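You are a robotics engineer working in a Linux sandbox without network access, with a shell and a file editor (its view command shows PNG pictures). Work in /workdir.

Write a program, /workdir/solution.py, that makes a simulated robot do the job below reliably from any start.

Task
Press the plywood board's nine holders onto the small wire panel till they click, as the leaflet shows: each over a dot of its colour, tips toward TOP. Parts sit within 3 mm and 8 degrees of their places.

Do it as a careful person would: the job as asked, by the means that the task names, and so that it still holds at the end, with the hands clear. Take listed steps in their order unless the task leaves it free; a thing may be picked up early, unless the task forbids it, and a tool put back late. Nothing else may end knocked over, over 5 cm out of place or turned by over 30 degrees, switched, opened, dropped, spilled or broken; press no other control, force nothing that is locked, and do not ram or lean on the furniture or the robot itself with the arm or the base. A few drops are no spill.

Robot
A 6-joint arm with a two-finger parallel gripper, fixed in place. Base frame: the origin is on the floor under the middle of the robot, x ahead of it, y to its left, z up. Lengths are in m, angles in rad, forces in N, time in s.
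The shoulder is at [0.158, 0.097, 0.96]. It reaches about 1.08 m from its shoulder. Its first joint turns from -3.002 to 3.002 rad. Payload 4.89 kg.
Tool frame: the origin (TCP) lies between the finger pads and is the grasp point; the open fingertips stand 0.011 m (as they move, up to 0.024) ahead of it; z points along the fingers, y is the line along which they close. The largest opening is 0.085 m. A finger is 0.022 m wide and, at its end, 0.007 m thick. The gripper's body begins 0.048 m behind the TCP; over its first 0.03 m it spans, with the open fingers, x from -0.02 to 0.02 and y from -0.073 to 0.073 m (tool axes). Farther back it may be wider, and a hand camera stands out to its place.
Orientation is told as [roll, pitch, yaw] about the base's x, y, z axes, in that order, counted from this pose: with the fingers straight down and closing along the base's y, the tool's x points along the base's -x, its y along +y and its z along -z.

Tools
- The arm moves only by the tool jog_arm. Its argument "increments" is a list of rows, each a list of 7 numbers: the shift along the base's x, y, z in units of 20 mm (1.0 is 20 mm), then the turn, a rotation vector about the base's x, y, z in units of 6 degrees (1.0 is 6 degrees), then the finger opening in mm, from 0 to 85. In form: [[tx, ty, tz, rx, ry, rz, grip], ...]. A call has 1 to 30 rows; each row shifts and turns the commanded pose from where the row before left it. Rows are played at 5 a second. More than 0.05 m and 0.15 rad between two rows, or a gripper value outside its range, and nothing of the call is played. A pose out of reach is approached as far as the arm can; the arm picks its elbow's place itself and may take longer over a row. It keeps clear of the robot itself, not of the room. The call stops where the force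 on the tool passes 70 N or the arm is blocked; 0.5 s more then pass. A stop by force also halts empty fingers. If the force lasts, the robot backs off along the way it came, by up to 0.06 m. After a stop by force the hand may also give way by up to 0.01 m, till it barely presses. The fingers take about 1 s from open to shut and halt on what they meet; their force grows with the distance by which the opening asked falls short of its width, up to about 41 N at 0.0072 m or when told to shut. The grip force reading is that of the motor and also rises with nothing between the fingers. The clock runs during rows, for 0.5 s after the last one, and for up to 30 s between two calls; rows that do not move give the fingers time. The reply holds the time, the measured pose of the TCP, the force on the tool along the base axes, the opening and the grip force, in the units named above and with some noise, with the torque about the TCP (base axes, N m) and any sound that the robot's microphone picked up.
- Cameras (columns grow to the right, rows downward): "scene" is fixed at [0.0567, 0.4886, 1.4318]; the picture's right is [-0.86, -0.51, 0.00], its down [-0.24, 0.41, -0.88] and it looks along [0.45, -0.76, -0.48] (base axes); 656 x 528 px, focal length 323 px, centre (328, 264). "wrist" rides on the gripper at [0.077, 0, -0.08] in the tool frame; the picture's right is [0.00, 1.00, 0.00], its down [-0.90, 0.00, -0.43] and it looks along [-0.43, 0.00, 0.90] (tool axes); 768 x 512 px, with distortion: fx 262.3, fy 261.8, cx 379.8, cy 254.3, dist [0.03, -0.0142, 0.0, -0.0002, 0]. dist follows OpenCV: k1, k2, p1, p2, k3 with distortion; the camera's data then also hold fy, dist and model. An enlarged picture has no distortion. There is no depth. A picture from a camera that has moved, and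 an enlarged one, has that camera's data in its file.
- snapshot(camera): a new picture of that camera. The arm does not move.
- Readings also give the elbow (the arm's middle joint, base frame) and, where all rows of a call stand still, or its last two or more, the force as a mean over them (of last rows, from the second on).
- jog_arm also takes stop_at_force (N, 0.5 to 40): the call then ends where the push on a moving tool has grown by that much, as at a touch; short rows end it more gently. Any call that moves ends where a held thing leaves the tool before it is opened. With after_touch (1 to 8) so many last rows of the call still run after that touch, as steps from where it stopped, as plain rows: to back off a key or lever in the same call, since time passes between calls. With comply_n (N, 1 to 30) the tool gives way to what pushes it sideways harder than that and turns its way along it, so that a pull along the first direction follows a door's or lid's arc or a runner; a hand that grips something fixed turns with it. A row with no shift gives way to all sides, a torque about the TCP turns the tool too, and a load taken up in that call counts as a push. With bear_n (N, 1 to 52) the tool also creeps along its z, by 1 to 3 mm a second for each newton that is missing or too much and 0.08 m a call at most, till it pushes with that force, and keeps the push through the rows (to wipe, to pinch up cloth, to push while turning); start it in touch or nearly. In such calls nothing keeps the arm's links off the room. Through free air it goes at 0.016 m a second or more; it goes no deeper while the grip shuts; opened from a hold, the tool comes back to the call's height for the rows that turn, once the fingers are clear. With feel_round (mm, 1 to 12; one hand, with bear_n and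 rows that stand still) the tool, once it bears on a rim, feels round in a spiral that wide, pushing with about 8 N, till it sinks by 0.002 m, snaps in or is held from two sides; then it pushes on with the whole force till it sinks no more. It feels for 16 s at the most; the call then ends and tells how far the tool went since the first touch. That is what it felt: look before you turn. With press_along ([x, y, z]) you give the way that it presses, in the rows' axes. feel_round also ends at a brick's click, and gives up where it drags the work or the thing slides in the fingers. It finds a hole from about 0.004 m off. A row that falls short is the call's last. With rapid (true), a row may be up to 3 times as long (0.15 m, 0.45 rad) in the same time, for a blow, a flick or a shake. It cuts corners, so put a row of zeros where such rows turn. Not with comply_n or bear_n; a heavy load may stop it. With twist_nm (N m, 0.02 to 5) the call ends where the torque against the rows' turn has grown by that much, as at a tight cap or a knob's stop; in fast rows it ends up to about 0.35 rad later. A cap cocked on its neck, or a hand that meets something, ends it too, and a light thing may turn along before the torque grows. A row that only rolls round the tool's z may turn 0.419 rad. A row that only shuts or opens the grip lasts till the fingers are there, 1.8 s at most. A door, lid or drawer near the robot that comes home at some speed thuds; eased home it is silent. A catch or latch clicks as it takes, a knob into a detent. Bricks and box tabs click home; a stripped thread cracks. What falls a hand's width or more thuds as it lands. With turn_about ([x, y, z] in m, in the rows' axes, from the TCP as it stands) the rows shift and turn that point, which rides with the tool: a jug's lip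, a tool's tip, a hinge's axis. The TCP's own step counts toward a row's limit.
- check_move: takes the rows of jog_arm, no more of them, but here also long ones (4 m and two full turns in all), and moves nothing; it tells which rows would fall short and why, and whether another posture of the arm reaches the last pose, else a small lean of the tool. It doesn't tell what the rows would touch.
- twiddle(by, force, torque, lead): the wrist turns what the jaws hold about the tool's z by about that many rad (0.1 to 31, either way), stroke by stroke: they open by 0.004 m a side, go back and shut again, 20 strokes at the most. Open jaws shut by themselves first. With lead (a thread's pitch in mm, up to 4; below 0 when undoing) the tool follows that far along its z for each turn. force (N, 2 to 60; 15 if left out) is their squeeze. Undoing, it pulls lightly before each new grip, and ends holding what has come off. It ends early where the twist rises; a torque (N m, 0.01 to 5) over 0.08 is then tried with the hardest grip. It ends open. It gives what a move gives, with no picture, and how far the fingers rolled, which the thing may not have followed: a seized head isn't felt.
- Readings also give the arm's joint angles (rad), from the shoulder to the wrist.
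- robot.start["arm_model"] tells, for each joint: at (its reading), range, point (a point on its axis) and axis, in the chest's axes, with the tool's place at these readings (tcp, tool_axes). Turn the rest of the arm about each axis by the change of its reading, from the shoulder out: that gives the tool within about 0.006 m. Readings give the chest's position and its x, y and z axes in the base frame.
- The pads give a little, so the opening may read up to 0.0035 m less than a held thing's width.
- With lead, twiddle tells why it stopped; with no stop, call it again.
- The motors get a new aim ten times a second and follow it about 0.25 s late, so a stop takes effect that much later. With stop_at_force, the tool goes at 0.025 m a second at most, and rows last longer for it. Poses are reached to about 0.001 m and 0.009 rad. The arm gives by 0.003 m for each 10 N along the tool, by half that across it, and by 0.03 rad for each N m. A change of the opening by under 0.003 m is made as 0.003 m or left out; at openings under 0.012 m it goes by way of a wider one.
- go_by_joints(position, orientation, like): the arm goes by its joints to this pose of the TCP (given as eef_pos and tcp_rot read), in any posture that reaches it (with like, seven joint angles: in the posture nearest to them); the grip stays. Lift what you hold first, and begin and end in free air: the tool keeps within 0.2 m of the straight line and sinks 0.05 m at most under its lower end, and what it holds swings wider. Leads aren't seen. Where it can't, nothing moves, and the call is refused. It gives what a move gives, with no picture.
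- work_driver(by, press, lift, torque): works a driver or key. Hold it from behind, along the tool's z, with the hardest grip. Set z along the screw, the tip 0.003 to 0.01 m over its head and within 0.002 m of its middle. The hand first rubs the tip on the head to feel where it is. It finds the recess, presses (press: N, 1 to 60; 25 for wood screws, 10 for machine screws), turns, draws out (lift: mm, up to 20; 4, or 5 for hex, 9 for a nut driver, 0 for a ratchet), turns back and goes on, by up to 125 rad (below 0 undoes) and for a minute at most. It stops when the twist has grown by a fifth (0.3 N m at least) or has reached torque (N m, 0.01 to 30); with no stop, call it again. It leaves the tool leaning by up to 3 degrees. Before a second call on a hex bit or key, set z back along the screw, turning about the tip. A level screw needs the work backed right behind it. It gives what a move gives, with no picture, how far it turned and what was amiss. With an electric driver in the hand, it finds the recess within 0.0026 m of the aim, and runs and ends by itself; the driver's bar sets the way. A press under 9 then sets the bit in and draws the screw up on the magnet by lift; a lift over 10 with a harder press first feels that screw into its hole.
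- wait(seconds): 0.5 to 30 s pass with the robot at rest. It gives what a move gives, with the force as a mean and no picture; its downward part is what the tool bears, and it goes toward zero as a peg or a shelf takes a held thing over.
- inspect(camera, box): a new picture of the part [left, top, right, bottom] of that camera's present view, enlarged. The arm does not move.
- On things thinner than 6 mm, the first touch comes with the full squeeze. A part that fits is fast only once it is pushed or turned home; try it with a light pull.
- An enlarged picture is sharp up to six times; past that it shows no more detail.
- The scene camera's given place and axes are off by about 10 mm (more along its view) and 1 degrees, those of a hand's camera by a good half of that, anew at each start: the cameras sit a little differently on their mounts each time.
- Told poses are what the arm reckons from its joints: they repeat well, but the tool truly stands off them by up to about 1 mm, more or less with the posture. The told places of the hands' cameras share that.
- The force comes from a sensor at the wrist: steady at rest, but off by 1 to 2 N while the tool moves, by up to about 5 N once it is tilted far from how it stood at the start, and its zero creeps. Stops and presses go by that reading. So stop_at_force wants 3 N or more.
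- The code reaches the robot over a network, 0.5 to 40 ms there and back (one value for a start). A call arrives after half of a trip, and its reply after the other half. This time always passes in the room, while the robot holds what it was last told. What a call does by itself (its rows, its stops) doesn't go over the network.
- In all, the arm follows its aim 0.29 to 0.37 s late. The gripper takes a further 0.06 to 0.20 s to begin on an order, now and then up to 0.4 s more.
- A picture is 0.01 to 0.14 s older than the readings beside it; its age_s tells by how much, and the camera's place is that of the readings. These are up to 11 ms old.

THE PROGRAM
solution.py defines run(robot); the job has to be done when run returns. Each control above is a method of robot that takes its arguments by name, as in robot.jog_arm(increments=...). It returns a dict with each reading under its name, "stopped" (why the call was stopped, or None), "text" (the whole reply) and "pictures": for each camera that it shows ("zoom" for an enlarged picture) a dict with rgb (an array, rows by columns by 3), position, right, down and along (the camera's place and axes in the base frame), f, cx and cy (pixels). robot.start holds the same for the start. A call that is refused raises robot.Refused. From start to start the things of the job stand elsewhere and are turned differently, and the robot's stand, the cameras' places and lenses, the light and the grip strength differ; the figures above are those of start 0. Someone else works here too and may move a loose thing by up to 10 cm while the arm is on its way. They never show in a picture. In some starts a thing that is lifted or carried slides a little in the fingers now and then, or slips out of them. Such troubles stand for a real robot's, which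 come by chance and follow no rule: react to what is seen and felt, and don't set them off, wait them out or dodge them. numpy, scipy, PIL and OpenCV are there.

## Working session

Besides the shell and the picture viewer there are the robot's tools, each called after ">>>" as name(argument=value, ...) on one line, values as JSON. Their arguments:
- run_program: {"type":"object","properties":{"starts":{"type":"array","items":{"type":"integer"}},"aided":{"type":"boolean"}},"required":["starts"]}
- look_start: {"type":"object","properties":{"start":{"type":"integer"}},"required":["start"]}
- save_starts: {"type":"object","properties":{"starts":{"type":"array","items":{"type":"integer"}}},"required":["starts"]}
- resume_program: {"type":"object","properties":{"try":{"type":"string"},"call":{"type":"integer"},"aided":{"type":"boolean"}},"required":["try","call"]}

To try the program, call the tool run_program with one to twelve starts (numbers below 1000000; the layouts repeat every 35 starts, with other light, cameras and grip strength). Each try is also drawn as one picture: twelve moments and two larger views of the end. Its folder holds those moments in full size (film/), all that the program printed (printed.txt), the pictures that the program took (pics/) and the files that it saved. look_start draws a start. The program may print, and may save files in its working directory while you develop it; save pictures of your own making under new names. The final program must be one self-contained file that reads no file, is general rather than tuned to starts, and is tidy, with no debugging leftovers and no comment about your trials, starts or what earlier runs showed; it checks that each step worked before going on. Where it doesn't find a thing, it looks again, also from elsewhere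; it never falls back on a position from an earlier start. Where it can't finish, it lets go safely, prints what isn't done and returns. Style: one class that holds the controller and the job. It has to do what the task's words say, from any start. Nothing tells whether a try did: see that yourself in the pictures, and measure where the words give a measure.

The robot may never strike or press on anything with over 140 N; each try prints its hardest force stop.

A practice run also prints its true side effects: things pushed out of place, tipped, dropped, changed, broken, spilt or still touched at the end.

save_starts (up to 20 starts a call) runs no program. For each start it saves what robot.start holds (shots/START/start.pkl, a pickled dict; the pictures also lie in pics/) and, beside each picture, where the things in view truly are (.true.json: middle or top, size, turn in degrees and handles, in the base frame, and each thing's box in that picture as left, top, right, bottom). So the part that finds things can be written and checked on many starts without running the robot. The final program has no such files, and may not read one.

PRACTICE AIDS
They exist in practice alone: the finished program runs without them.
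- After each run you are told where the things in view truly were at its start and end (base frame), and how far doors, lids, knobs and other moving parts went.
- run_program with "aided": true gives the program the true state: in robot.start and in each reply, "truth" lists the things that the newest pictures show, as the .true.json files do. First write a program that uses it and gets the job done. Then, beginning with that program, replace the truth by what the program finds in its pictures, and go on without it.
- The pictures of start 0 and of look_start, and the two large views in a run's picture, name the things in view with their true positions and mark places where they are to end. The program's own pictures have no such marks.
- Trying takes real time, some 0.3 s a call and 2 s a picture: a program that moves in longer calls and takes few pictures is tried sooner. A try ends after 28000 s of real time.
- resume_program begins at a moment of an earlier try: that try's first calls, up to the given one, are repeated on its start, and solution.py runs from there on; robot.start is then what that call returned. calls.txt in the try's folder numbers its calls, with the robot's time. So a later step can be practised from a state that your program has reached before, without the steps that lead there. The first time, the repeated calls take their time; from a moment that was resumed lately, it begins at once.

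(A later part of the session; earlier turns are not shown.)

```bash
cd /workdir && cat dev/src/30_hand.py dev/src/40_pictures.py dev/src/60_grips.py
```

```text
# ---------------------------------------------------------------- the hand and the arm

PAD_HALF_WIDTH = 11 * MM
PAD_LENGTH = 37.5 * MM
WIDE_OPEN = 85 * MM
HAND_DOWN = np.diag([-1.0, 1.0, -1.0])


def tip_reach(opening):
    """How far the fingertips stand ahead of the TCP: they swing on links of 57.5 mm."""
    return np.sqrt((57.5 * MM) ** 2 - (opening / 2 - 5.5 * MM) ** 2) - 33 * MM


# A finger's boxes have y counted from its pad's face and z from its tip.
FINGER_BOXES = [box(-11, 11, 0, 7.5, -38, 0), box(-8, 8, 7, 14.5, -38, -10)]
LINK_BOXES = [box(-14, 14, 2, 34, -52, -36), box(-19.5, 19.5, 2, 14, -66, -38)]
BODY_BOXES = [box(-20, 20, -73, 73, -80, -48), box(-55, -30, -14, 14, -110, -62),
              box(58, 97, -18, 18, -108, -66), box(35, 60, -8, 8, -118, -90)]
FINGER_POINTS = np.vstack([skin(FINGER_BOXES[0], 2.8 * MM), skin(FINGER_BOXES[1], 4 * MM)])
TIP_POINTS = skin(box(-11, 11, 0, 7.5, 0, 0), 7.5 * MM)
LINK_POINTS = np.vstack([skin(b, 8 * MM) for b in LINK_BOXES])
BODY_POINTS = np.vstack(
    [skin(b, 14 * MM) for b in BODY_BOXES]
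    + [[0.04 * np.cos(a), 0.04 * np.sin(a), -z]
       for a, z in grid(np.arange(16) * np.pi / 8, np.arange(0.08, 0.2, 0.015))])


def on_both_fingers(points, opening):
    """Points of a finger, in the tool's frame, for both fingers at each opening."""
    opening = np.asarray(opening, float)
    right = points + np.stack([0 * opening, opening / 2, tip_reach(opening)], -1)[..., None, :]
    return np.concatenate([right, right * [1, -1, 1]], -2)


def arm_measures(start):
    """Link lengths and joint ranges of the six-joint arm, from the model that it tells."""
    model = start["arm_model"]
    point, across = np.array(model["point"]), np.array(model["axis"][1])

    def length(a, b):
        return np.linalg.norm(np.cross(point[b] - point[a], across))

    to_tcp = np.array(model["tcp"]) - point[5]
    return Record(shoulder=point[0] + start["chest position"], upper=length(1, 3), fore=length(3, 4),
                  side=dot(point[5] - point[0], across), wrist=abs(dot(to_tcp, model["axis"][5])),
                  hand=abs(dot(to_tcp, model["axis"][6])),
                  ranges=np.array(model["range"])[[0, 1, 3, 4, 5, 6]])


def posture(arm, pose):
    """The elbow-up posture for each tool pose: is it in reach, its angles, points along the arm.

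    The angles are the arm's heading, the wrist's pitch and sideways swing, and the hand's roll.
    """
    x, z = pose[..., :3, 0], pose[..., :3, 2]
    centre = pose[..., :3, 3] - arm.hand * z - arm.shoulder
    spread = np.maximum(np.hypot(centre[..., 0], centre[..., 1]), arm.side)
    heading = np.arctan2(centre[..., 1], centre[..., 0]) - np.arcsin(arm.side / spread)
    ahead = np.stack([np.cos(heading), np.sin(heading), 0 * heading], -1)
    left = np.cross(UP, ahead)
    link = unit(np.cross(z, left))
    wrist = centre - arm.wrist * link
    out, high = dot(wrist, ahead), wrist[..., 2]
    bend = (out ** 2 + high ** 2 - arm.upper ** 2 - arm.fore ** 2) / (2 * arm.upper * arm.fore)
    bend = np.arccos(np.clip(bend, -1, 1))
    lift = np.arctan2(out, high) - np.arctan2(arm.fore * np.sin(bend), arm.upper + arm.fore * np.cos(bend))
    pitch = np.arctan2(-link[..., 2], dot(link, ahead))
    swing = np.arccos(np.clip(dot(z, left), -1, 1))
    roll = np.arctan2(-dot(x, np.cross(z, link)), -dot(x, link))
    joints = np.stack([heading, lift, bend, lift + bend - pitch, swing, roll], -1)
    reachable = ((joints > arm.ranges[:, 0] + 0.06) & (joints < arm.ranges[:, 1] - 0.06)).all(-1)
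    reachable &= (bend > 0.25) & (np.sin(swing) > 0.4) & (spread > 0.3)
    elbow = arm.upper * (ahead * np.sin(lift)[..., None] + UP * np.cos(lift)[..., None])
    fore_end = wrist - arm.side * left
    points = [centre + 0.04 * z, centre - 0.02 * z, wrist + 0.04 * link, wrist - 0.02 * link,
              wrist - 0.06 * left, fore_end - 0.02 * left]
    points += [fore_end + share * (elbow - fore_end) for share in np.arange(1, 9) / 8]
    return reachable, np.stack([heading, pitch, swing, roll], -1), np.stack(points, -2) + arm.shoulder


def glide(arm, start, goal, step, turn_step):
    """Poses on the straight way from start to goal, the hand turning as its joints allow."""
    first, last = posture(arm, np.stack([start, goal]))[1]
    way = goal[:3, 3] - start[:3, 3]
    for count in range(max(1, int(np.ceil(np.linalg.norm(way) / step))), 500):
        share = np.linspace(0, 1, count + 1)[:, None]
        heading, pitch, swing, roll = (first + share * (last - first)).T[..., None]
        ahead = np.concatenate([np.cos(heading), np.sin(heading), 0 * heading], -1)
        left = np.cross(UP, ahead)
        link = ahead * np.cos(pitch) - UP * np.sin(pitch)
        z = np.cross(left, link) * np.sin(swing) + left * np.cos(swing)
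        x = -link * np.cos(roll) - np.cross(z, link) * np.sin(roll)
        axes = np.stack([x, np.cross(z, x), z], -1)
        if (1 + 2 * np.cos(turn_step) <= (axes[1:] * axes[:-1]).sum((1, 2))).all():
            break
    return frame(start[:3, 3] + share * way, axes)[1:]


# ---------------------------------------------------------------- what is in the way

def height_field(points, area, cell):
    """The highest point in each cell of an area of the board's frame; at least the desk."""
    size = np.round((area[1] - area[0]) / cell).astype(int)
    heights = np.full(size, -BOARD_THICKNESS, np.float32)
    index = np.floor((points[:, :2] - area[0]) / cell).astype(int)
    inside = ((index >= 0) & (index < size)).all(1)
    np.maximum.at(heights, tuple(index[inside].T), points[inside, 2].astype(np.float32))
    return Record(heights=heights, origin=area[0], cell=cell)


def padded(field, radius, squash=1.0):
    """The heights at which the middle of a ball, flattened by a factor, rests on the field."""
    steps = np.arange(-int(radius / field.cell + 0.5), int(radius / field.cell + 0.5) + 1) * field.cell
    gap = np.maximum(np.hypot(*np.meshgrid(steps, steps)) - field.cell / 2, 0)
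    ball = np.sqrt(np.maximum(radius ** 2 - gap ** 2, 0))
    heights = ndimage.grey_dilation(field.heights, footprint=gap < radius, structure=squash * ball)
    return Record(heights=heights, origin=field.origin, cell=field.cell)


def headroom(field, points):
    """How far points of the board's frame stand above the field."""
    index = ((points[..., :2] - field.origin) / field.cell).astype(int)
    index = np.clip(index, 0, np.array(field.heights.shape) - 1)
    return points[..., 2] - field.heights[index[..., 0], index[..., 1]]


def relief(points):
    """Padded height fields for the fingers (three margins), their links, the hand and the arm."""
    near = height_field(points, NEAR_AREA, MM)
    whole = np.array([[-1.0, -0.5], [1.0, 0.7]])
    return Record(bare=near, fingers=[padded(near, r * MM, 0.6) for r in (0.9, 1.8, 3.2)],
                  links=padded(height_field(points, whole, 2.5 * MM), 5 * MM),
                  body=padded(height_field(points, whole, 5 * MM), 11 * MM),
                  arm=padded(height_field(points, whole, 12 * MM), 60 * MM))


BOARD_POINTS = np.vstack([grid(np.arange(a[0], b[0], 0.9 * MM), np.arange(a[1], b[1], 0.9 * MM), b[2:])
                          for a, b in WOOD + BORDER + WIRES])
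NEAR_AREA = np.array([[-0.5, -0.25], [0.5, 0.3]])
BARE_BOARD = height_field(BOARD_POINTS, NEAR_AREA, MM)

# ---------------------------------------------------------------- pictures

def project(view, points):
    """Pixels (column, row) and depths of points."""
    local = (points - view.pose[:3, 3]) @ view.pose[:3, :3]
    depth = np.maximum(local[..., 2:], 1e-3)
    return local[..., :2] / depth * view.focal + view.centre, depth[..., 0]


def rays(view, pixels):
    """Directions through pixels, scaled to a depth of one."""
    flat = (pixels - view.centre) / view.focal
    return np.concatenate([flat, np.ones_like(flat[..., :1])], -1) @ view.pose[:3, :3].T


def within(view, pixels, margin=0):
    return ((pixels >= margin) & (pixels <= np.array(view.rgb.shape[1::-1]) - 1 - margin)).all(-1)


def sample(image, pixels):
    """The image's values at pixels of any arrangement, interpolated."""
    flat = pixels.reshape(-1, 2).astype(np.float32)
    table = np.resize(flat, (len(flat) // 1024 + 1, 1024, 2))
    values = cv2.remap(image, table, None, cv2.INTER_LINEAR, borderMode=cv2.BORDER_REPLICATE)
    return values.reshape(-1, *image.shape[2:])[:len(flat)].reshape(pixels.shape[:-1] + image.shape[2:])


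def blurred(image, sigma):
    return cv2.GaussianBlur(image.astype(np.float32), (0, 0), sigma)


def find_panel(view):
    """The board's pose from the leaflet's pattern of coloured dots, or None."""
    red, green, blue = np.moveaxis(np.log(blurred(view.rgb, 0.7) + 15), -1, 0)
    masks = {"green": green - np.maximum(red, blue) > 0.13,
             "blue": (blue - red > 0.35) & (blue - green > 0.1),
             "orange": (red - green > 0.27) & (red - blue > 0.75)}
    brightness = blurred(green, 1.0)
    names = [step[0] for step in LEAFLET]
    over_dot = DOTS[:, None] + grid(*[np.array([-8, -4, 4, 8]) * MM] * 2, [0.0])
    beside_dot = DOTS[:, None] + grid([-PITCH / 2, PITCH / 2], [-PITCH / 2, PITCH / 2], [0.0])
    best, found = 4.5, None
    for colour in ("blue", "green"):
        first, second = DOTS[[name == colour for name in names]]
        spots = []
        for sigma in (1.5, 3.5):
            _, _, stats, middles = cv2.connectedComponentsWithStats(np.uint8(blurred(masks[colour], sigma) > 0.25))
            spots += list(middles[1:][np.argsort(-stats[1:, cv2.CC_STAT_AREA])[:15]])
        ways = [way / -way[2] for way in rays(view, np.reshape(spots, (-1, 2))) if way[2] < -0.2]
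        for a, b in ((a, b) for a in ways for b in ways):
            height = np.linalg.norm(second - first) / (np.linalg.norm(b - a) + 1e-9)
            if not 0.1 < height < 0.75:
                continue
            board = frame(view.pose[:3, 3] + height * a) @ spin(np.arctan2(*(b - a)[1::-1])) @ frame(-first)
            pixels = project(view, apply(board, over_dot))[0]
            sheet = np.median(sample(brightness, project(view, apply(board, beside_dot))[0]), axis=1)
            lighter = np.median(sample(brightness, pixels), axis=1) - sheet
            score = 0.0
            for k in np.flatnonzero(within(view, pixels).all(1)):
                columns, rows = np.round(pixels[k]).astype(int).T
                if names[k] in masks:
                    score += min(1.0, 2.5 * masks[names[k]][rows, columns].mean())
                else:
                    score += 0.5 * (lighter[k] > 0.02 if names[k] == "white" else lighter[k] < -0.1)
            if score > best:
                best, found = score, board
    return found


def dot_centres(view, board):
    """The dots that the view shows near where the board's pose puts them: places and pixels."""
    angles = np.arange(72) * np.pi / 36
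    spokes = np.stack([np.cos(angles), np.sin(angles), 0 * angles], -1)
    radii = np.arange(5, 19, 0.1) * MM
    shifts = grid(*[np.arange(-4, 4.1, 0.25) * MM] * 2, [0.0])
    image, places, pixels = blurred(view.rgb, 0.6), [], []
    for place in DOTS:
        along = project(view, apply(board, place + spokes[:, None] * radii[:, None]))[0]
        if not within(view, along).all():
            continue
        colours = sample(image, along)
        contrast = unit(np.median(colours[:, :40], axis=(0, 1)) - np.median(colours[:, -10:], axis=(0, 1)))
        drop = -ndimage.gaussian_filter1d(colours @ contrast, 2.0, axis=1, order=1)
        rim = spokes * radii[40 + drop[:, 40:].argmax(1), None]
        miss = np.linalg.norm(rim - shifts[:, None], axis=-1) - DOT_RADIUS
        guess = shifts[np.exp(-(miss / (0.5 * MM)) ** 2).sum(1).argmax()]
        circle = least_squares(lambda c: (np.linalg.norm(rim[:, :2] - c[:2], axis=1) - c[2]) / MM,
                               [guess[0], guess[1], DOT_RADIUS], loss="cauchy", f_scale=0.15, x_scale=MM)
        on_rim = abs(circle.fun) < 0.3
        if on_rim.mean() > 0.4 and np.linalg.norm(spokes[on_rim].mean(0)) < 0.4:
            places.append(place)
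            pixels.append(project(view, apply(board, place[None] + [*circle.x[:2], 0.0]))[0][0])
    return np.reshape(places, (-1, 3)), np.reshape(pixels, (-1, 2))


def calibrate(sightings, board):
    """The camera's offset on its mount and the level board's pose, from (view, places, pixels)."""
    def poses(x):
        return frame(x[:3], turn(x[3:6])), shifted(board, x[6:9]) @ spin(x[9])

    def misses(x):
        offset, moved = poses(x)
        rows = [x[:3] / (16 * MM), x[3:6] / (1.3 * DEG)]
        for view, places, pixels in sightings:
            trial = Record(pose=view.told @ offset, focal=view.focal, centre=view.centre)
            rows.append((project(trial, apply(moved, places))[0] - pixels).ravel())
        return np.concatenate(rows)

    fit = least_squares(misses, np.zeros(10), loss="soft_l1", f_scale=0.4, x_scale=MM)
    return *poses(fit.x), np.median(abs(fit.fun[6:]))



# ---------------------------------------------------------------- ways to hold a holder

def thickness_map(shape, axis):
    """Cells of the holder's outline seen along an axis, and where its material begins and ends there."""
    points = np.vstack([shape.surface, skin(box(-7.75, 7.75, -7.75, 7.75, 0.25, 10), 0.5 * MM),
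                        skin(box(-8.75, 8.75, -8.75, 8.75, 2.25, 10), 0.5 * MM)])
    keys, index = np.unique(np.floor(points / MM) * (np.arange(3) != axis), axis=0, return_inverse=True)
    low, high = np.full(len(keys), np.inf), np.full(len(keys), -np.inf)
    np.minimum.at(low, index.ravel(), points[:, axis] - 0.25 * MM)
    np.maximum.at(high, index.ravel(), points[:, axis] + 0.25 * MM)
    return (keys + 0.5) * MM * (np.arange(3) != axis), low, high


@cache
def grip_table(colour):
    """Every grip on two opposite faces: the tool's pose in the holder's frame, the width, a mark up to 1."""
    shape, poses, widths, marks = holder_shape(colour), [], [], []
    for axis, closing in enumerate(np.eye(3)):
        cells, low, high = thickness_map(shape, axis)
        for angle in np.arange(0, 360, 5) * DEG:
            z = turn(closing * angle) @ np.roll(closing, 1)
            x = np.cross(closing, z)
            tips = grid(np.arange(-30, 31) * 2.5 * MM, (cells @ z).min() + np.r_[3:22, 22:60:1.5] * MM)
            tips = tips[(tips[:, 0] > (cells @ x).min() - 8 * MM) & (tips[:, 0] < (cells @ x).max() + 8 * MM)
                        & (tips[:, 1] < (cells @ z).max() + 2 * MM)]
            aside, ahead = cells @ x - tips[:, :1], cells @ z - tips[:, 1:]
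            swept = (abs(aside) < PAD_HALF_WIDTH + 1.2 * MM) & (ahead < 1.2 * MM)
            swept |= (abs(aside) < 21 * MM) & (ahead < -34 * MM)
            begin, end = np.where(swept, low, 1).min(1, keepdims=True), np.where(swept, high, -1).max(1, keepdims=True)
            touch = ((abs(aside) < PAD_HALF_WIDTH - 0.5 * MM) & (ahead < -0.7 * MM) & (ahead > -30 * MM)
                     & (low < begin + 0.3 * MM) & (high > end - 0.3 * MM)).astype(float)
            area = np.maximum(touch.sum(1), 1)
            flat = np.stack([cells @ x, cells @ z], -1)
            mean = touch @ flat / area[:, None]
            moments = (touch @ (flat[:, :, None] * flat[:, None]).reshape(-1, 4) / area[:, None]).reshape(-1, 2, 2)
            narrow = np.sqrt(abs(np.linalg.eigvalsh(moments - mean[:, :, None] * mean[:, None])[:, 0]))
            mark = np.sqrt(np.minimum(area / 150, 1)) * np.minimum(narrow / (2.4 * MM), 1)
            mark *= 1 - abs(mean[:, 0] - tips[:, 0]) / (25 * MM)
            width, good = (end - begin)[:, 0], mark > 0.15
            place = (tips[good, :1] * x + (tips[good, 1] - tip_reach(width[good]))[:, None] * z
                     + (begin + end)[good] / 2 * closing)
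            for sign in (1, -1):
                poses.append(frame(place, np.stack([sign * x, sign * closing, z], -1)))
                widths.append(width[good]), marks.append(mark[good])
    return Record(poses=np.concatenate(poses), widths=np.concatenate(widths), marks=np.concatenate(marks))


def hand_height(poses, opening):
    """How far the hand stays above the plane z = 0 at each pose, less the room that its parts want."""
    upward = poses[:, 2, :3] * [1, 0, 1] - abs(poses[:, 2, :3]) * [0, 1, 0]
    fingers = upward[:, 1] * opening / 2 + upward[:, 2] * tip_reach(opening)
    heights = [(upward @ np.vstack([corners(b) for b in boxes]).T).min(1) + offset - room * MM
               for boxes, offset, room in ((FINGER_BOXES, fingers, 2), (LINK_BOXES, fingers, 5), (BODY_BOXES, 0, 11))]
    return poses[:, 2, 3] + np.min(heights, axis=0)


def lean(poses):
    """The angle between the tool's axis and straight down."""
    return np.arccos(np.clip(-poses[..., 2, 2], -1, 1))


def backed_off(poses, distance):
    return poses @ frame(-distance * UP)


def free_spots(terrain):
    """Places on the plywood beside the panel, in the board's frame, and how much room each has."""
    room = ndimage.distance_transform_edt(terrain.bare.heights < 5 * MM) * terrain.bare.cell
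    spots = grid(np.r_[-0.27:-0.175:0.01, 0.18:0.275:0.01], np.r_[-0.066:0.075:0.01], [0.0])
    index = ((spots[:, :2] - terrain.bare.origin) / terrain.bare.cell).astype(int)
    return spots, room[index[:, 0], index[:, 1]]
```

```bash
cd /workdir && cat dev/src/50_seeing.py
```

```text
# ---------------------------------------------------------------- finding the holders

def sections(boxes):
    """The corners of boxes, cut into lengths of at most 50 mm."""
    pieces = []
    for low, high in boxes:
        counts = np.ceil((high - low) / (50 * MM))
        pieces += [corners(low + np.array([k, k + 1]) * (high - low) / counts) for k in grid(*map(np.arange, counts))]
    return np.array(pieces)


RIM_PIECES, BORDER_PIECES, WIRE_PIECES = sections(WOOD[1:]), sections(BORDER), sections(WIRES)
PLYWOOD_PIECES, SHEET_PIECES = sections(WOOD[:1]), sections([box(-149, 149, -76, 76, 0, 1)])
DOT_PIECES = DOTS[:, None] + DOT_RADIUS * turn(np.outer(np.arange(16) * np.pi / 8, UP))[:, 0]
FIXTURE_PLANES = np.array([face_planes(corners(b)) for b in WOOD + BORDER])


def paint(view, pose, pieces, grow=0):
    """The pixels that convex pieces cover, and those up to `grow` pixels away."""
    mask = np.zeros(view.rgb.shape[:2], np.uint8)
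    for piece in pieces:
        pixels, depth = project(view, apply(pose, piece))
        if depth.min() > 5 * MM:
            cv2.fillConvexPoly(mask, cv2.convexHull(np.int32(pixels * 16)), 1, shift=4)
    return cv2.dilate(mask, np.ones((2 * round(grow) + 1,) * 2, np.uint8)) > 0


def tints(rgb):
    """For each pixel its lightness, its red over green and its green over blue, as logarithms."""
    red, green, blue = np.moveaxis(np.log(blurred(rgb, 0.8) + 12), -1, 0)
    return np.stack([(red + green + blue) / 3, red - green, green - blue], -1)


def wood_tint(views, board):
    """The tint of the plywood beside the panel."""
    places = apply(board, grid(np.r_[-0.29:-0.16:0.008, 0.165:0.29:0.008], np.r_[-0.085:0.09:0.008], [0.0]))
    seen = [(view, project(view, places)[0]) for view in views]
    return np.median(np.vstack([sample(tints(view.rgb), pixels[within(view, pixels)]) for view, pixels in seen]), axis=0)


def sort_pixels(view, board, wood):
    """Give the view masks of the wood, of each holder's colour and of the things whose places are known."""
    light, red, yellow = np.moveaxis(tints(view.rgb) - wood, -1, 0)
    fingers = [on_both_fingers(corners(b), view.gap).reshape(2, 8, 3) for b in FINGER_BOXES + LINK_BOXES]
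    view.hand = paint(view, view.tool, [*np.vstack(fingers), *sections(BODY_BOXES[:1])], view.focal / 130)
    woody = (abs(red) < 0.2) & (yellow > -0.13) & (yellow < 0.45) & ~view.hand
    light -= np.median(light[woody]) if woody.mean() > 0.03 else 0.0
    grey = (red < 0.03) & (red > -0.3) & (yellow < -0.15) & (red + yellow > -0.75)
    view.light = light
    view.colours = {"orange": (red > 0.25) & (yellow > 0.2), "green": (red < -0.35) & (yellow > 0.05),
                    "blue": (red < -0.35) & (yellow < -0.45), "white": grey & (light > -0.8)}
    coloured = view.colours["orange"] | view.colours["green"] | view.colours["blue"]
    view.colours["black"] = (grey & (light < -0.55)) | ((light < -1.55) & ~coloured)
    view.wood = woody & (light > -1.15)
    view.scale = view.focal / (view.pose[2, 3] - board[2, 3]) * MM
    view.rim, view.plywood = paint(view, board, RIM_PIECES), paint(view, board, PLYWOOD_PIECES)
    view.border, view.sheet = paint(view, board, BORDER_PIECES, view.scale), paint(view, board, SHEET_PIECES)
    view.wires = paint(view, board, WIRE_PIECES, 0.6 * view.scale)
    view.dots = {colour: paint(view, board, DOT_PIECES[[step[0] == colour for step in LEAFLET]], view.scale)
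                 for colour in NAMES}
    view.tone = blurred(np.sqrt(view.rgb + 8.0), 1.0)


def evidence(view, colour, known, off_board=False):
    """For each pixel: 1 if it shows a loose holder of this colour, -1 if there is none, else 0."""
    shown = view.colours[colour] & ~view.dots[colour]
    empty = view.wood & ~(view.plywood if off_board else view.rim) & ~view.rim
    if colour in ("white", "black"):
        shown &= ~view.border
    if colour == "white":
        shown &= ~view.sheet & ~view.wires
    else:
        empty |= view.sheet & view.colours["white"] & ~view.border
    unclear = view.hand.copy()
    for holder in known:
        unclear |= paint(view, holder.pose, holder.shape.pieces, 0.3 * view.scale)
    mirrored = (view.light < -0.4) & view.wood & (colour == "black")
    return np.select([unclear, shown, empty & mirrored, empty], [0, 1, -0.2, -1]).astype(np.float32)


def likely_places(views, maps, board, area):
    """Places in an area of the board's frame where the views agree on a patch of a holder's size."""
    cell = 2.5 * MM
    xs, ys = (np.arange(low, high, cell) for low, high in area.T)
    points = apply(board, grid(xs, ys, np.arange(-3, 28, 6) * MM))
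    votes = []
    for view, marks in zip(views, maps):
        pixels = project(view, points)[0]
        votes.append(sample(marks, pixels) * within(view, pixels))
    yes, no = np.maximum(votes, 0).sum(0), np.maximum(np.negative(votes), 0).sum(0)
    solid = ((yes > 1.5) & (no < 0.25 * yes)).reshape(len(xs), len(ys), -1)
    depth = np.minimum(solid.sum(2), 3) / 3
    patch = ndimage.uniform_filter(depth, 6) - ndimage.uniform_filter(depth, 22)
    peaks = np.argwhere((patch == ndimage.maximum_filter(patch, 9)) & (patch > 0.15))
    places = []
    for i, j in sorted(peaks, key=lambda peak: -patch[tuple(peak)]):
        near = solid[max(i - 2, 0):i + 3, max(j - 2, 0):j + 3].sum((0, 1)) + 1e-3
        place = np.array([xs[i], ys[j], np.average(np.arange(-3, 28, 6) * MM, weights=near)])
        if all(np.linalg.norm(place - other) > 12 * MM for other in places):
            places.append(place)
    return apply(board, np.reshape(places, (-1, 3)))


def leverage(view, points, pixels, normals, centre):
    """How far points move along normals in the picture when a body shifts and turns about its centre."""
    outward = dot(normals, pixels - view.centre)[..., None] / view.focal
    pull = np.concatenate([normals, -outward], -1) @ view.pose[:3, :3].T
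    return np.concatenate([pull, np.cross(points - centre, pull)], -1)


def nudged(pose, centre, step):
    """The pose(s) shifted by step[:3] and turned by step[3:6] about the centre."""
    return frame(centre + step[..., :3], turn(step[..., 3:6])) @ frame(-centre) @ pose


def middle_of(shape, pose):
    return pose[:3, :3] @ shape.middle + pose[:3, 3]


def trial_poses(shape, place):
    """Poses all round a place: lying on any side, propped up, upright and upside down."""
    lying = Rotation.from_euler("zyz", grid(np.arange(0, 360, 45), [70, 90, 110], np.arange(0, 360, 40)), True)
    standing = Rotation.from_euler("zyz", grid([0], [0, 180], np.arange(0, 360, 30)), True)
    axes = np.concatenate([lying.as_matrix(), standing.as_matrix()])
    return np.concatenate([frame(place - axes @ anchor, axes) for anchor in (shape.weight_centre, 8 * MM * UP)])


def squeeze_in(shape, poses, views, maps, keep):
    """Move the poses till the holder lies within its colour in all views; return those that fit best."""
    fields = []
    for marks in maps:
        barred, unshown = (cv2.distanceTransform(np.uint8(mask), cv2.DIST_L2, 5) for mask in (marks < -0.5, marks <= 0))
        distance = blurred(0.7 * np.minimum(barred, 200) + 0.3 * np.minimum(unshown, 200), 1.0)
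        fields.append(np.dstack([distance, *np.gradient(distance)[::-1]]))
    for round_ in range(15):
        points, centre = apply(poses, shape.probes), apply(poses, shape.middle[None])
        curvature, slope, cost = np.diag([1, 1, 1, 2e-4, 2e-4, 2e-4]) * 0.5, 0.0, 0.0
        for view, field in zip(views, fields):
            pixels, depth = project(view, points)
            values = sample(field, pixels) * within(view, pixels)[..., None]
            miss = values[..., 0] * depth / view.focal
            rows = leverage(view, points, pixels, values[..., 1:], centre)
            weighted = np.swapaxes(rows / (1 + (miss[..., None] / (4 * MM)) ** 2), 1, 2)
            curvature, slope = curvature + weighted @ rows, slope + weighted @ miss[..., None]
            cost += np.minimum(miss, 3 * MM).mean(1)
        poses = nudged(poses, centre[:, 0], -1.3 * np.linalg.solve(curvature, slope)[..., 0])
        poses = poses[np.argsort(cost)[:max(keep, int(len(poses) * (1 if round_ < 3 else 0.8)))]]
    return poses


def distinct(shape, poses, count):
    """The first few poses that differ from each other."""
    poses, chosen = np.array(poses), []
    while len(poses) and len(chosen) < count:
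        chosen.append(poses[0])
        twins = apply(poses[0] @ spin(np.array([0, np.pi * shape.symmetric])), shape.probes)
        poses = poses[abs(apply(poses, shape.probes)[:, None] - twins).max((2, 3)).min(1) > 4 * MM]
    return chosen


def edge_search(view, points, directions, reach, offset):
    """Look across predicted edges: their pixels and normals, the way to the best edge near, and strengths."""
    pixels, depth = project(view, points)
    along = unit(project(view, points + 0.1 * MM * directions)[0] - pixels)
    normals = along[:, ::-1] * [1, -1]
    pixel_size = depth.mean() / view.focal
    count = int(2 * reach / pixel_size) + 2
    steps = np.arange(-count, count + 1) / 2
    line = (pixels + offset / pixel_size)[:, None] + normals[:, None] * steps[:, None]
    profile = sum(sample(view.tone, line + k * along[:, None]) for k in (-1.5, 0, 1.5)) / 3
    strength = 2 * np.linalg.norm(np.gradient(profile, axis=1), axis=2)
    peak = (strength[:, 1:-1] >= strength[:, :-2]) & (strength[:, 1:-1] >= strength[:, 2:])
    merit = strength[:, 1:-1] * peak * np.exp(-(steps[1:-1] * pixel_size / reach) ** 2)
    best = merit.argmax(1)
    return pixels, normals, steps[1:-1][best] * pixel_size, merit[np.arange(len(best)), best]


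def visible_edges(shape, pose, view, board, others):
    """Points on the holder's edges that the view can show, and the edges' directions."""
    eye = view.pose[:3, 3]
    own_eye = apply(inverse(pose), eye[None])[0]
    seen = ~blocked(shape.planes, shape.edges, own_eye) & (abs(shape.directions @ unit(own_eye)) < 0.95)
    points, directions = apply(pose, shape.edges[seen]), shape.directions[seen] @ pose[:3, :3].T
    pixels = project(view, points)[0]
    seen = within(view, pixels, 4) & (sample(np.uint8(view.hand), pixels) == 0)
    for planes, place in [(FIXTURE_PLANES, shifted(board, -MM * UP))] + [(o.shape.planes, o.pose) for o in others]:
        seen &= ~blocked(planes, apply(inverse(place), points), apply(inverse(place), eye[None])[0])
    return points[seen], directions[seen]


def snap_to_edges(shape, pose, views, board, others, reaches, stiffness=np.zeros((6, 6))):
    """Refine a pose on the edges in the views; also return the share of its edges that they show.

    The stiffness ties the pose to where it began.  Of several views each may be a little off.
    """
    size = 6 + 2 * len(views)
    prior = np.diag(np.r_[np.zeros(6), np.full(size - 6, 3.0 if len(views) > 1 else 1e6)])
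    prior[:6, :6] = stiffness
    damping = np.diag(np.r_[0.05, 0.05, 0.05, 1e-5, 1e-5, 1e-5, np.zeros(size - 6)])
    moved, support = np.zeros(size), 0.0
    for reach in reaches:
        centre, rows, misses, strengths = middle_of(shape, pose), [], [], []
        for k, view in enumerate(views):
            points, directions = visible_edges(shape, pose, view, board, others)
            if len(points) > 10:
                own = slice(6 + 2 * k, 8 + 2 * k)
                pixels, normals, miss, strength = edge_search(view, points, directions, reach, moved[own])
                row = np.zeros((len(points), size))
                row[:, :6], row[:, own] = leverage(view, points, pixels, normals, centre), normals
                rows.append(row), misses.append(miss), strengths.append(np.minimum(strength / 0.5, 1))
        if not rows:
            return pose, 0.0
        rows, misses, strengths, step = np.vstack(rows), np.hstack(misses), np.hstack(strengths), np.zeros(size)
        for _ in range(4):
            weighted = rows.T * strengths / (1 + ((misses - rows @ step) / (reach / 3)) ** 2)
            step = np.linalg.solve(weighted @ rows + prior + damping, weighted @ misses - prior @ moved)
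        pose, moved = nudged(pose, centre, step), moved + step
        support = np.mean(strengths * np.exp(-((misses - rows @ step) / (0.6 * MM)) ** 2))
    return pose, support


def overlap(shape, pose, views, maps):
    """How well the holder's outline matches its colour's patches: 1 if perfectly."""
    gain = area = 0.0
    for view, marks in zip(views, maps):
        covered = paint(view, pose, shape.pieces)
        width = 2 * round(1.2 * view.scale) + 1
        around = (cv2.dilate(np.uint8(covered), np.ones((2 * width + 1,) * 2, np.uint8)) > 0) & ~ndimage.binary_fill_holes(covered)
        gain += (marks[covered].sum() - np.maximum(marks[around], 0).sum()) / view.scale ** 2
        area += (0.3 * covered.sum() + 0.7 * abs(marks[covered]).sum()) / view.scale ** 2
    return gain / (area + 1e-6)


def off_the_ground(shape, pose, board):
    """A penalty for a pose that floats above the board and the desk, or sinks into them."""
    gap = headroom(BARE_BOARD, apply(inverse(board) @ pose, shape.edges))
    return float(np.clip((max(gap.min(), -np.percentile(gap, 4)) - 1.5 * MM) / (20 * MM), 0, 0.25))


def cropped(view, place, radius):
    """The part of a view around a place."""
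    pixel, depth = project(view, place)
    low, high = (np.maximum(pixel + sign * radius * view.focal / depth, 0).astype(int) for sign in (-1, 1))
    window = np.s_[low[1]:high[1], low[0]:high[0]]

    def cut(value):
        if isinstance(value, dict):
            return {key: cut(item) for key, item in value.items()}
        return value[window] if np.shape(value)[:2] == view.rgb.shape[:2] else value

    return Record(**{**cut(vars(view)), "centre": view.centre - low})


def on_plywood(board, place):
    return bool((abs(apply(inverse(board), place[None])[0, :2] - [0.0, 0.004]) < [0.294, 0.094]).all())


def fit_holder(colour, place, views, board, known):
    """The holder of this colour that best explains the views around a place."""
    shape = holder_shape(colour)
    views = [cropped(view, place, shape.height + 12 * MM) for view in views if within(view, project(view, place)[0], 8)]
    others = [h for h in known if np.linalg.norm(h.pose[:3, 3] - place) < 0.11]
    maps = [evidence(view, colour, others, not on_plywood(board, place)) for view in views]
    best = np.argsort([-(marks > 0).sum() / view.scale for view, marks in zip(views, maps)])[:4]
    views, maps = [views[k] for k in best], [maps[k] for k in best]
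    if len(views) < 2:
        return None
    poses = distinct(shape, squeeze_in(shape, trial_poses(shape, place), views, maps, 250), 40)
    poses.sort(key=lambda pose: off_the_ground(shape, pose, board) - overlap(shape, pose, views, maps))
    turned = squeeze_in(shape, poses[0] @ spin(np.arange(1, 4) * np.pi / 2), views, maps, 3)
    fits = []
    for pose in distinct(shape, [*poses[:7], *turned], 10):
        pose, support = snap_to_edges(shape, pose, views, board, others, np.array([2.5, 2.0, 1.5, 1.1, 0.9]) * MM)
        fits.append(Record(colour=colour, shape=shape, pose=pose, support=support, overlap=overlap(shape, pose, views, maps)))
    for fit in fits:
        fit.score = fit.support + fit.overlap - off_the_ground(shape, fit.pose, board)
    return max(fits, key=lambda fit: fit.score)


def distance_to(holder, place):
    return np.linalg.norm(apply(holder.pose, holder.shape.edges) - place, axis=1).min()


def find_holders(views, board, area, known):
    """The holders that the views show in an area of the board's frame, and doubtful ones."""
    found, doubtful = [], []
    for colour in ("green", "orange", "blue", "white", "black"):
        maps = [evidence(view, colour, known + found) for view in views]
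        for place in likely_places(views, maps, board, area)[:10]:
            if all(distance_to(holder, place) > 7 * MM for holder in found if holder.colour == colour):
                fit = fit_holder(colour, place, views, board, known + found)
                if fit:
                    (found if fit.score > 1.2 else doubtful).append(fit)
    return found, doubtful


# ---------------------------------------------------------------- the other things on the desk

def beside_board(points, margin):
    """Which points of the board's frame lie behind the board or beyond its ends."""
    return ((abs(points[:, 0]) > 0.3 + margin) | (points[:, 1] > 0.104 + margin)) & (points[:, 1] > -0.1)


def tall_things(views, board):
    """Points on tall things, in the board's frame, from three views taken side by side."""
    eye = views[0].pose[:3, 3]
    right = unit(views[2].pose[:3, 3] - eye)
    down = unit(np.cross(views[0].pose[:3, 2], right))
    level = Record(pose=frame(eye, np.stack([right, down, np.cross(right, down)], -1)),
                   focal=views[0].focal, centre=views[0].centre)
    ways = rays(level, np.dstack(np.indices(views[0].rgb.shape[:2])[::-1]))
    images = [sample(view.rgb, project(view, view.pose[:3, 3] + ways)[0]) for view in views]
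    matcher = cv2.StereoSGBM_create(0, 96, 5, P1=600, P2=4800, disp12MaxDiff=1, uniquenessRatio=15,
                                    speckleWindowSize=400, speckleRange=1, mode=cv2.STEREO_SGBM_MODE_HH)
    rough, fine = (level.focal * np.linalg.norm(views[k].pose[:3, 3] - eye)
                   / np.maximum(matcher.compute(images[0], images[k]) / 16, 1) for k in (1, 2))
    agreed = ndimage.binary_opening((abs(rough - fine) < 0.05 * fine) & (fine < 1.0), iterations=2)
    points = apply(inverse(board), eye + ways[agreed] * fine[agreed, None])
    return points[(points[:, 2] > 35 * MM) & beside_board(points, 25 * MM)]


def low_things(views, board, holders):
    """Points, in the board's frame, on top of the space around it through which no view shows wood."""
    free = []
    for view in views:
        mask = view.wood | view.plywood | view.rim
        for holder in holders:
            mask |= paint(view, holder.pose, holder.shape.pieces, 3 * view.scale)
        free.append(np.float32(mask & ~view.hand))
    columns = grid(np.arange(-0.45, 0.45, MM), np.arange(-0.1, 0.25, MM), [-7 * MM])
    columns, tops = columns[beside_board(columns, 4 * MM)], []
    while len(columns) and columns[0, 2] < 25 * MM:
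        seen = clear = 0
        for view, mask in zip(views, free):
            pixels = project(view, apply(board, columns))[0]
            shown = within(view, pixels) & (sample(np.uint8(view.hand), pixels) == 0)
            seen, clear = seen + shown, clear + shown * sample(mask, pixels)
        columns = columns[(seen >= 2) & (clear < 0.5)] + 4 * MM * UP
        tops.append(columns)
    return np.vstack(tops)
```

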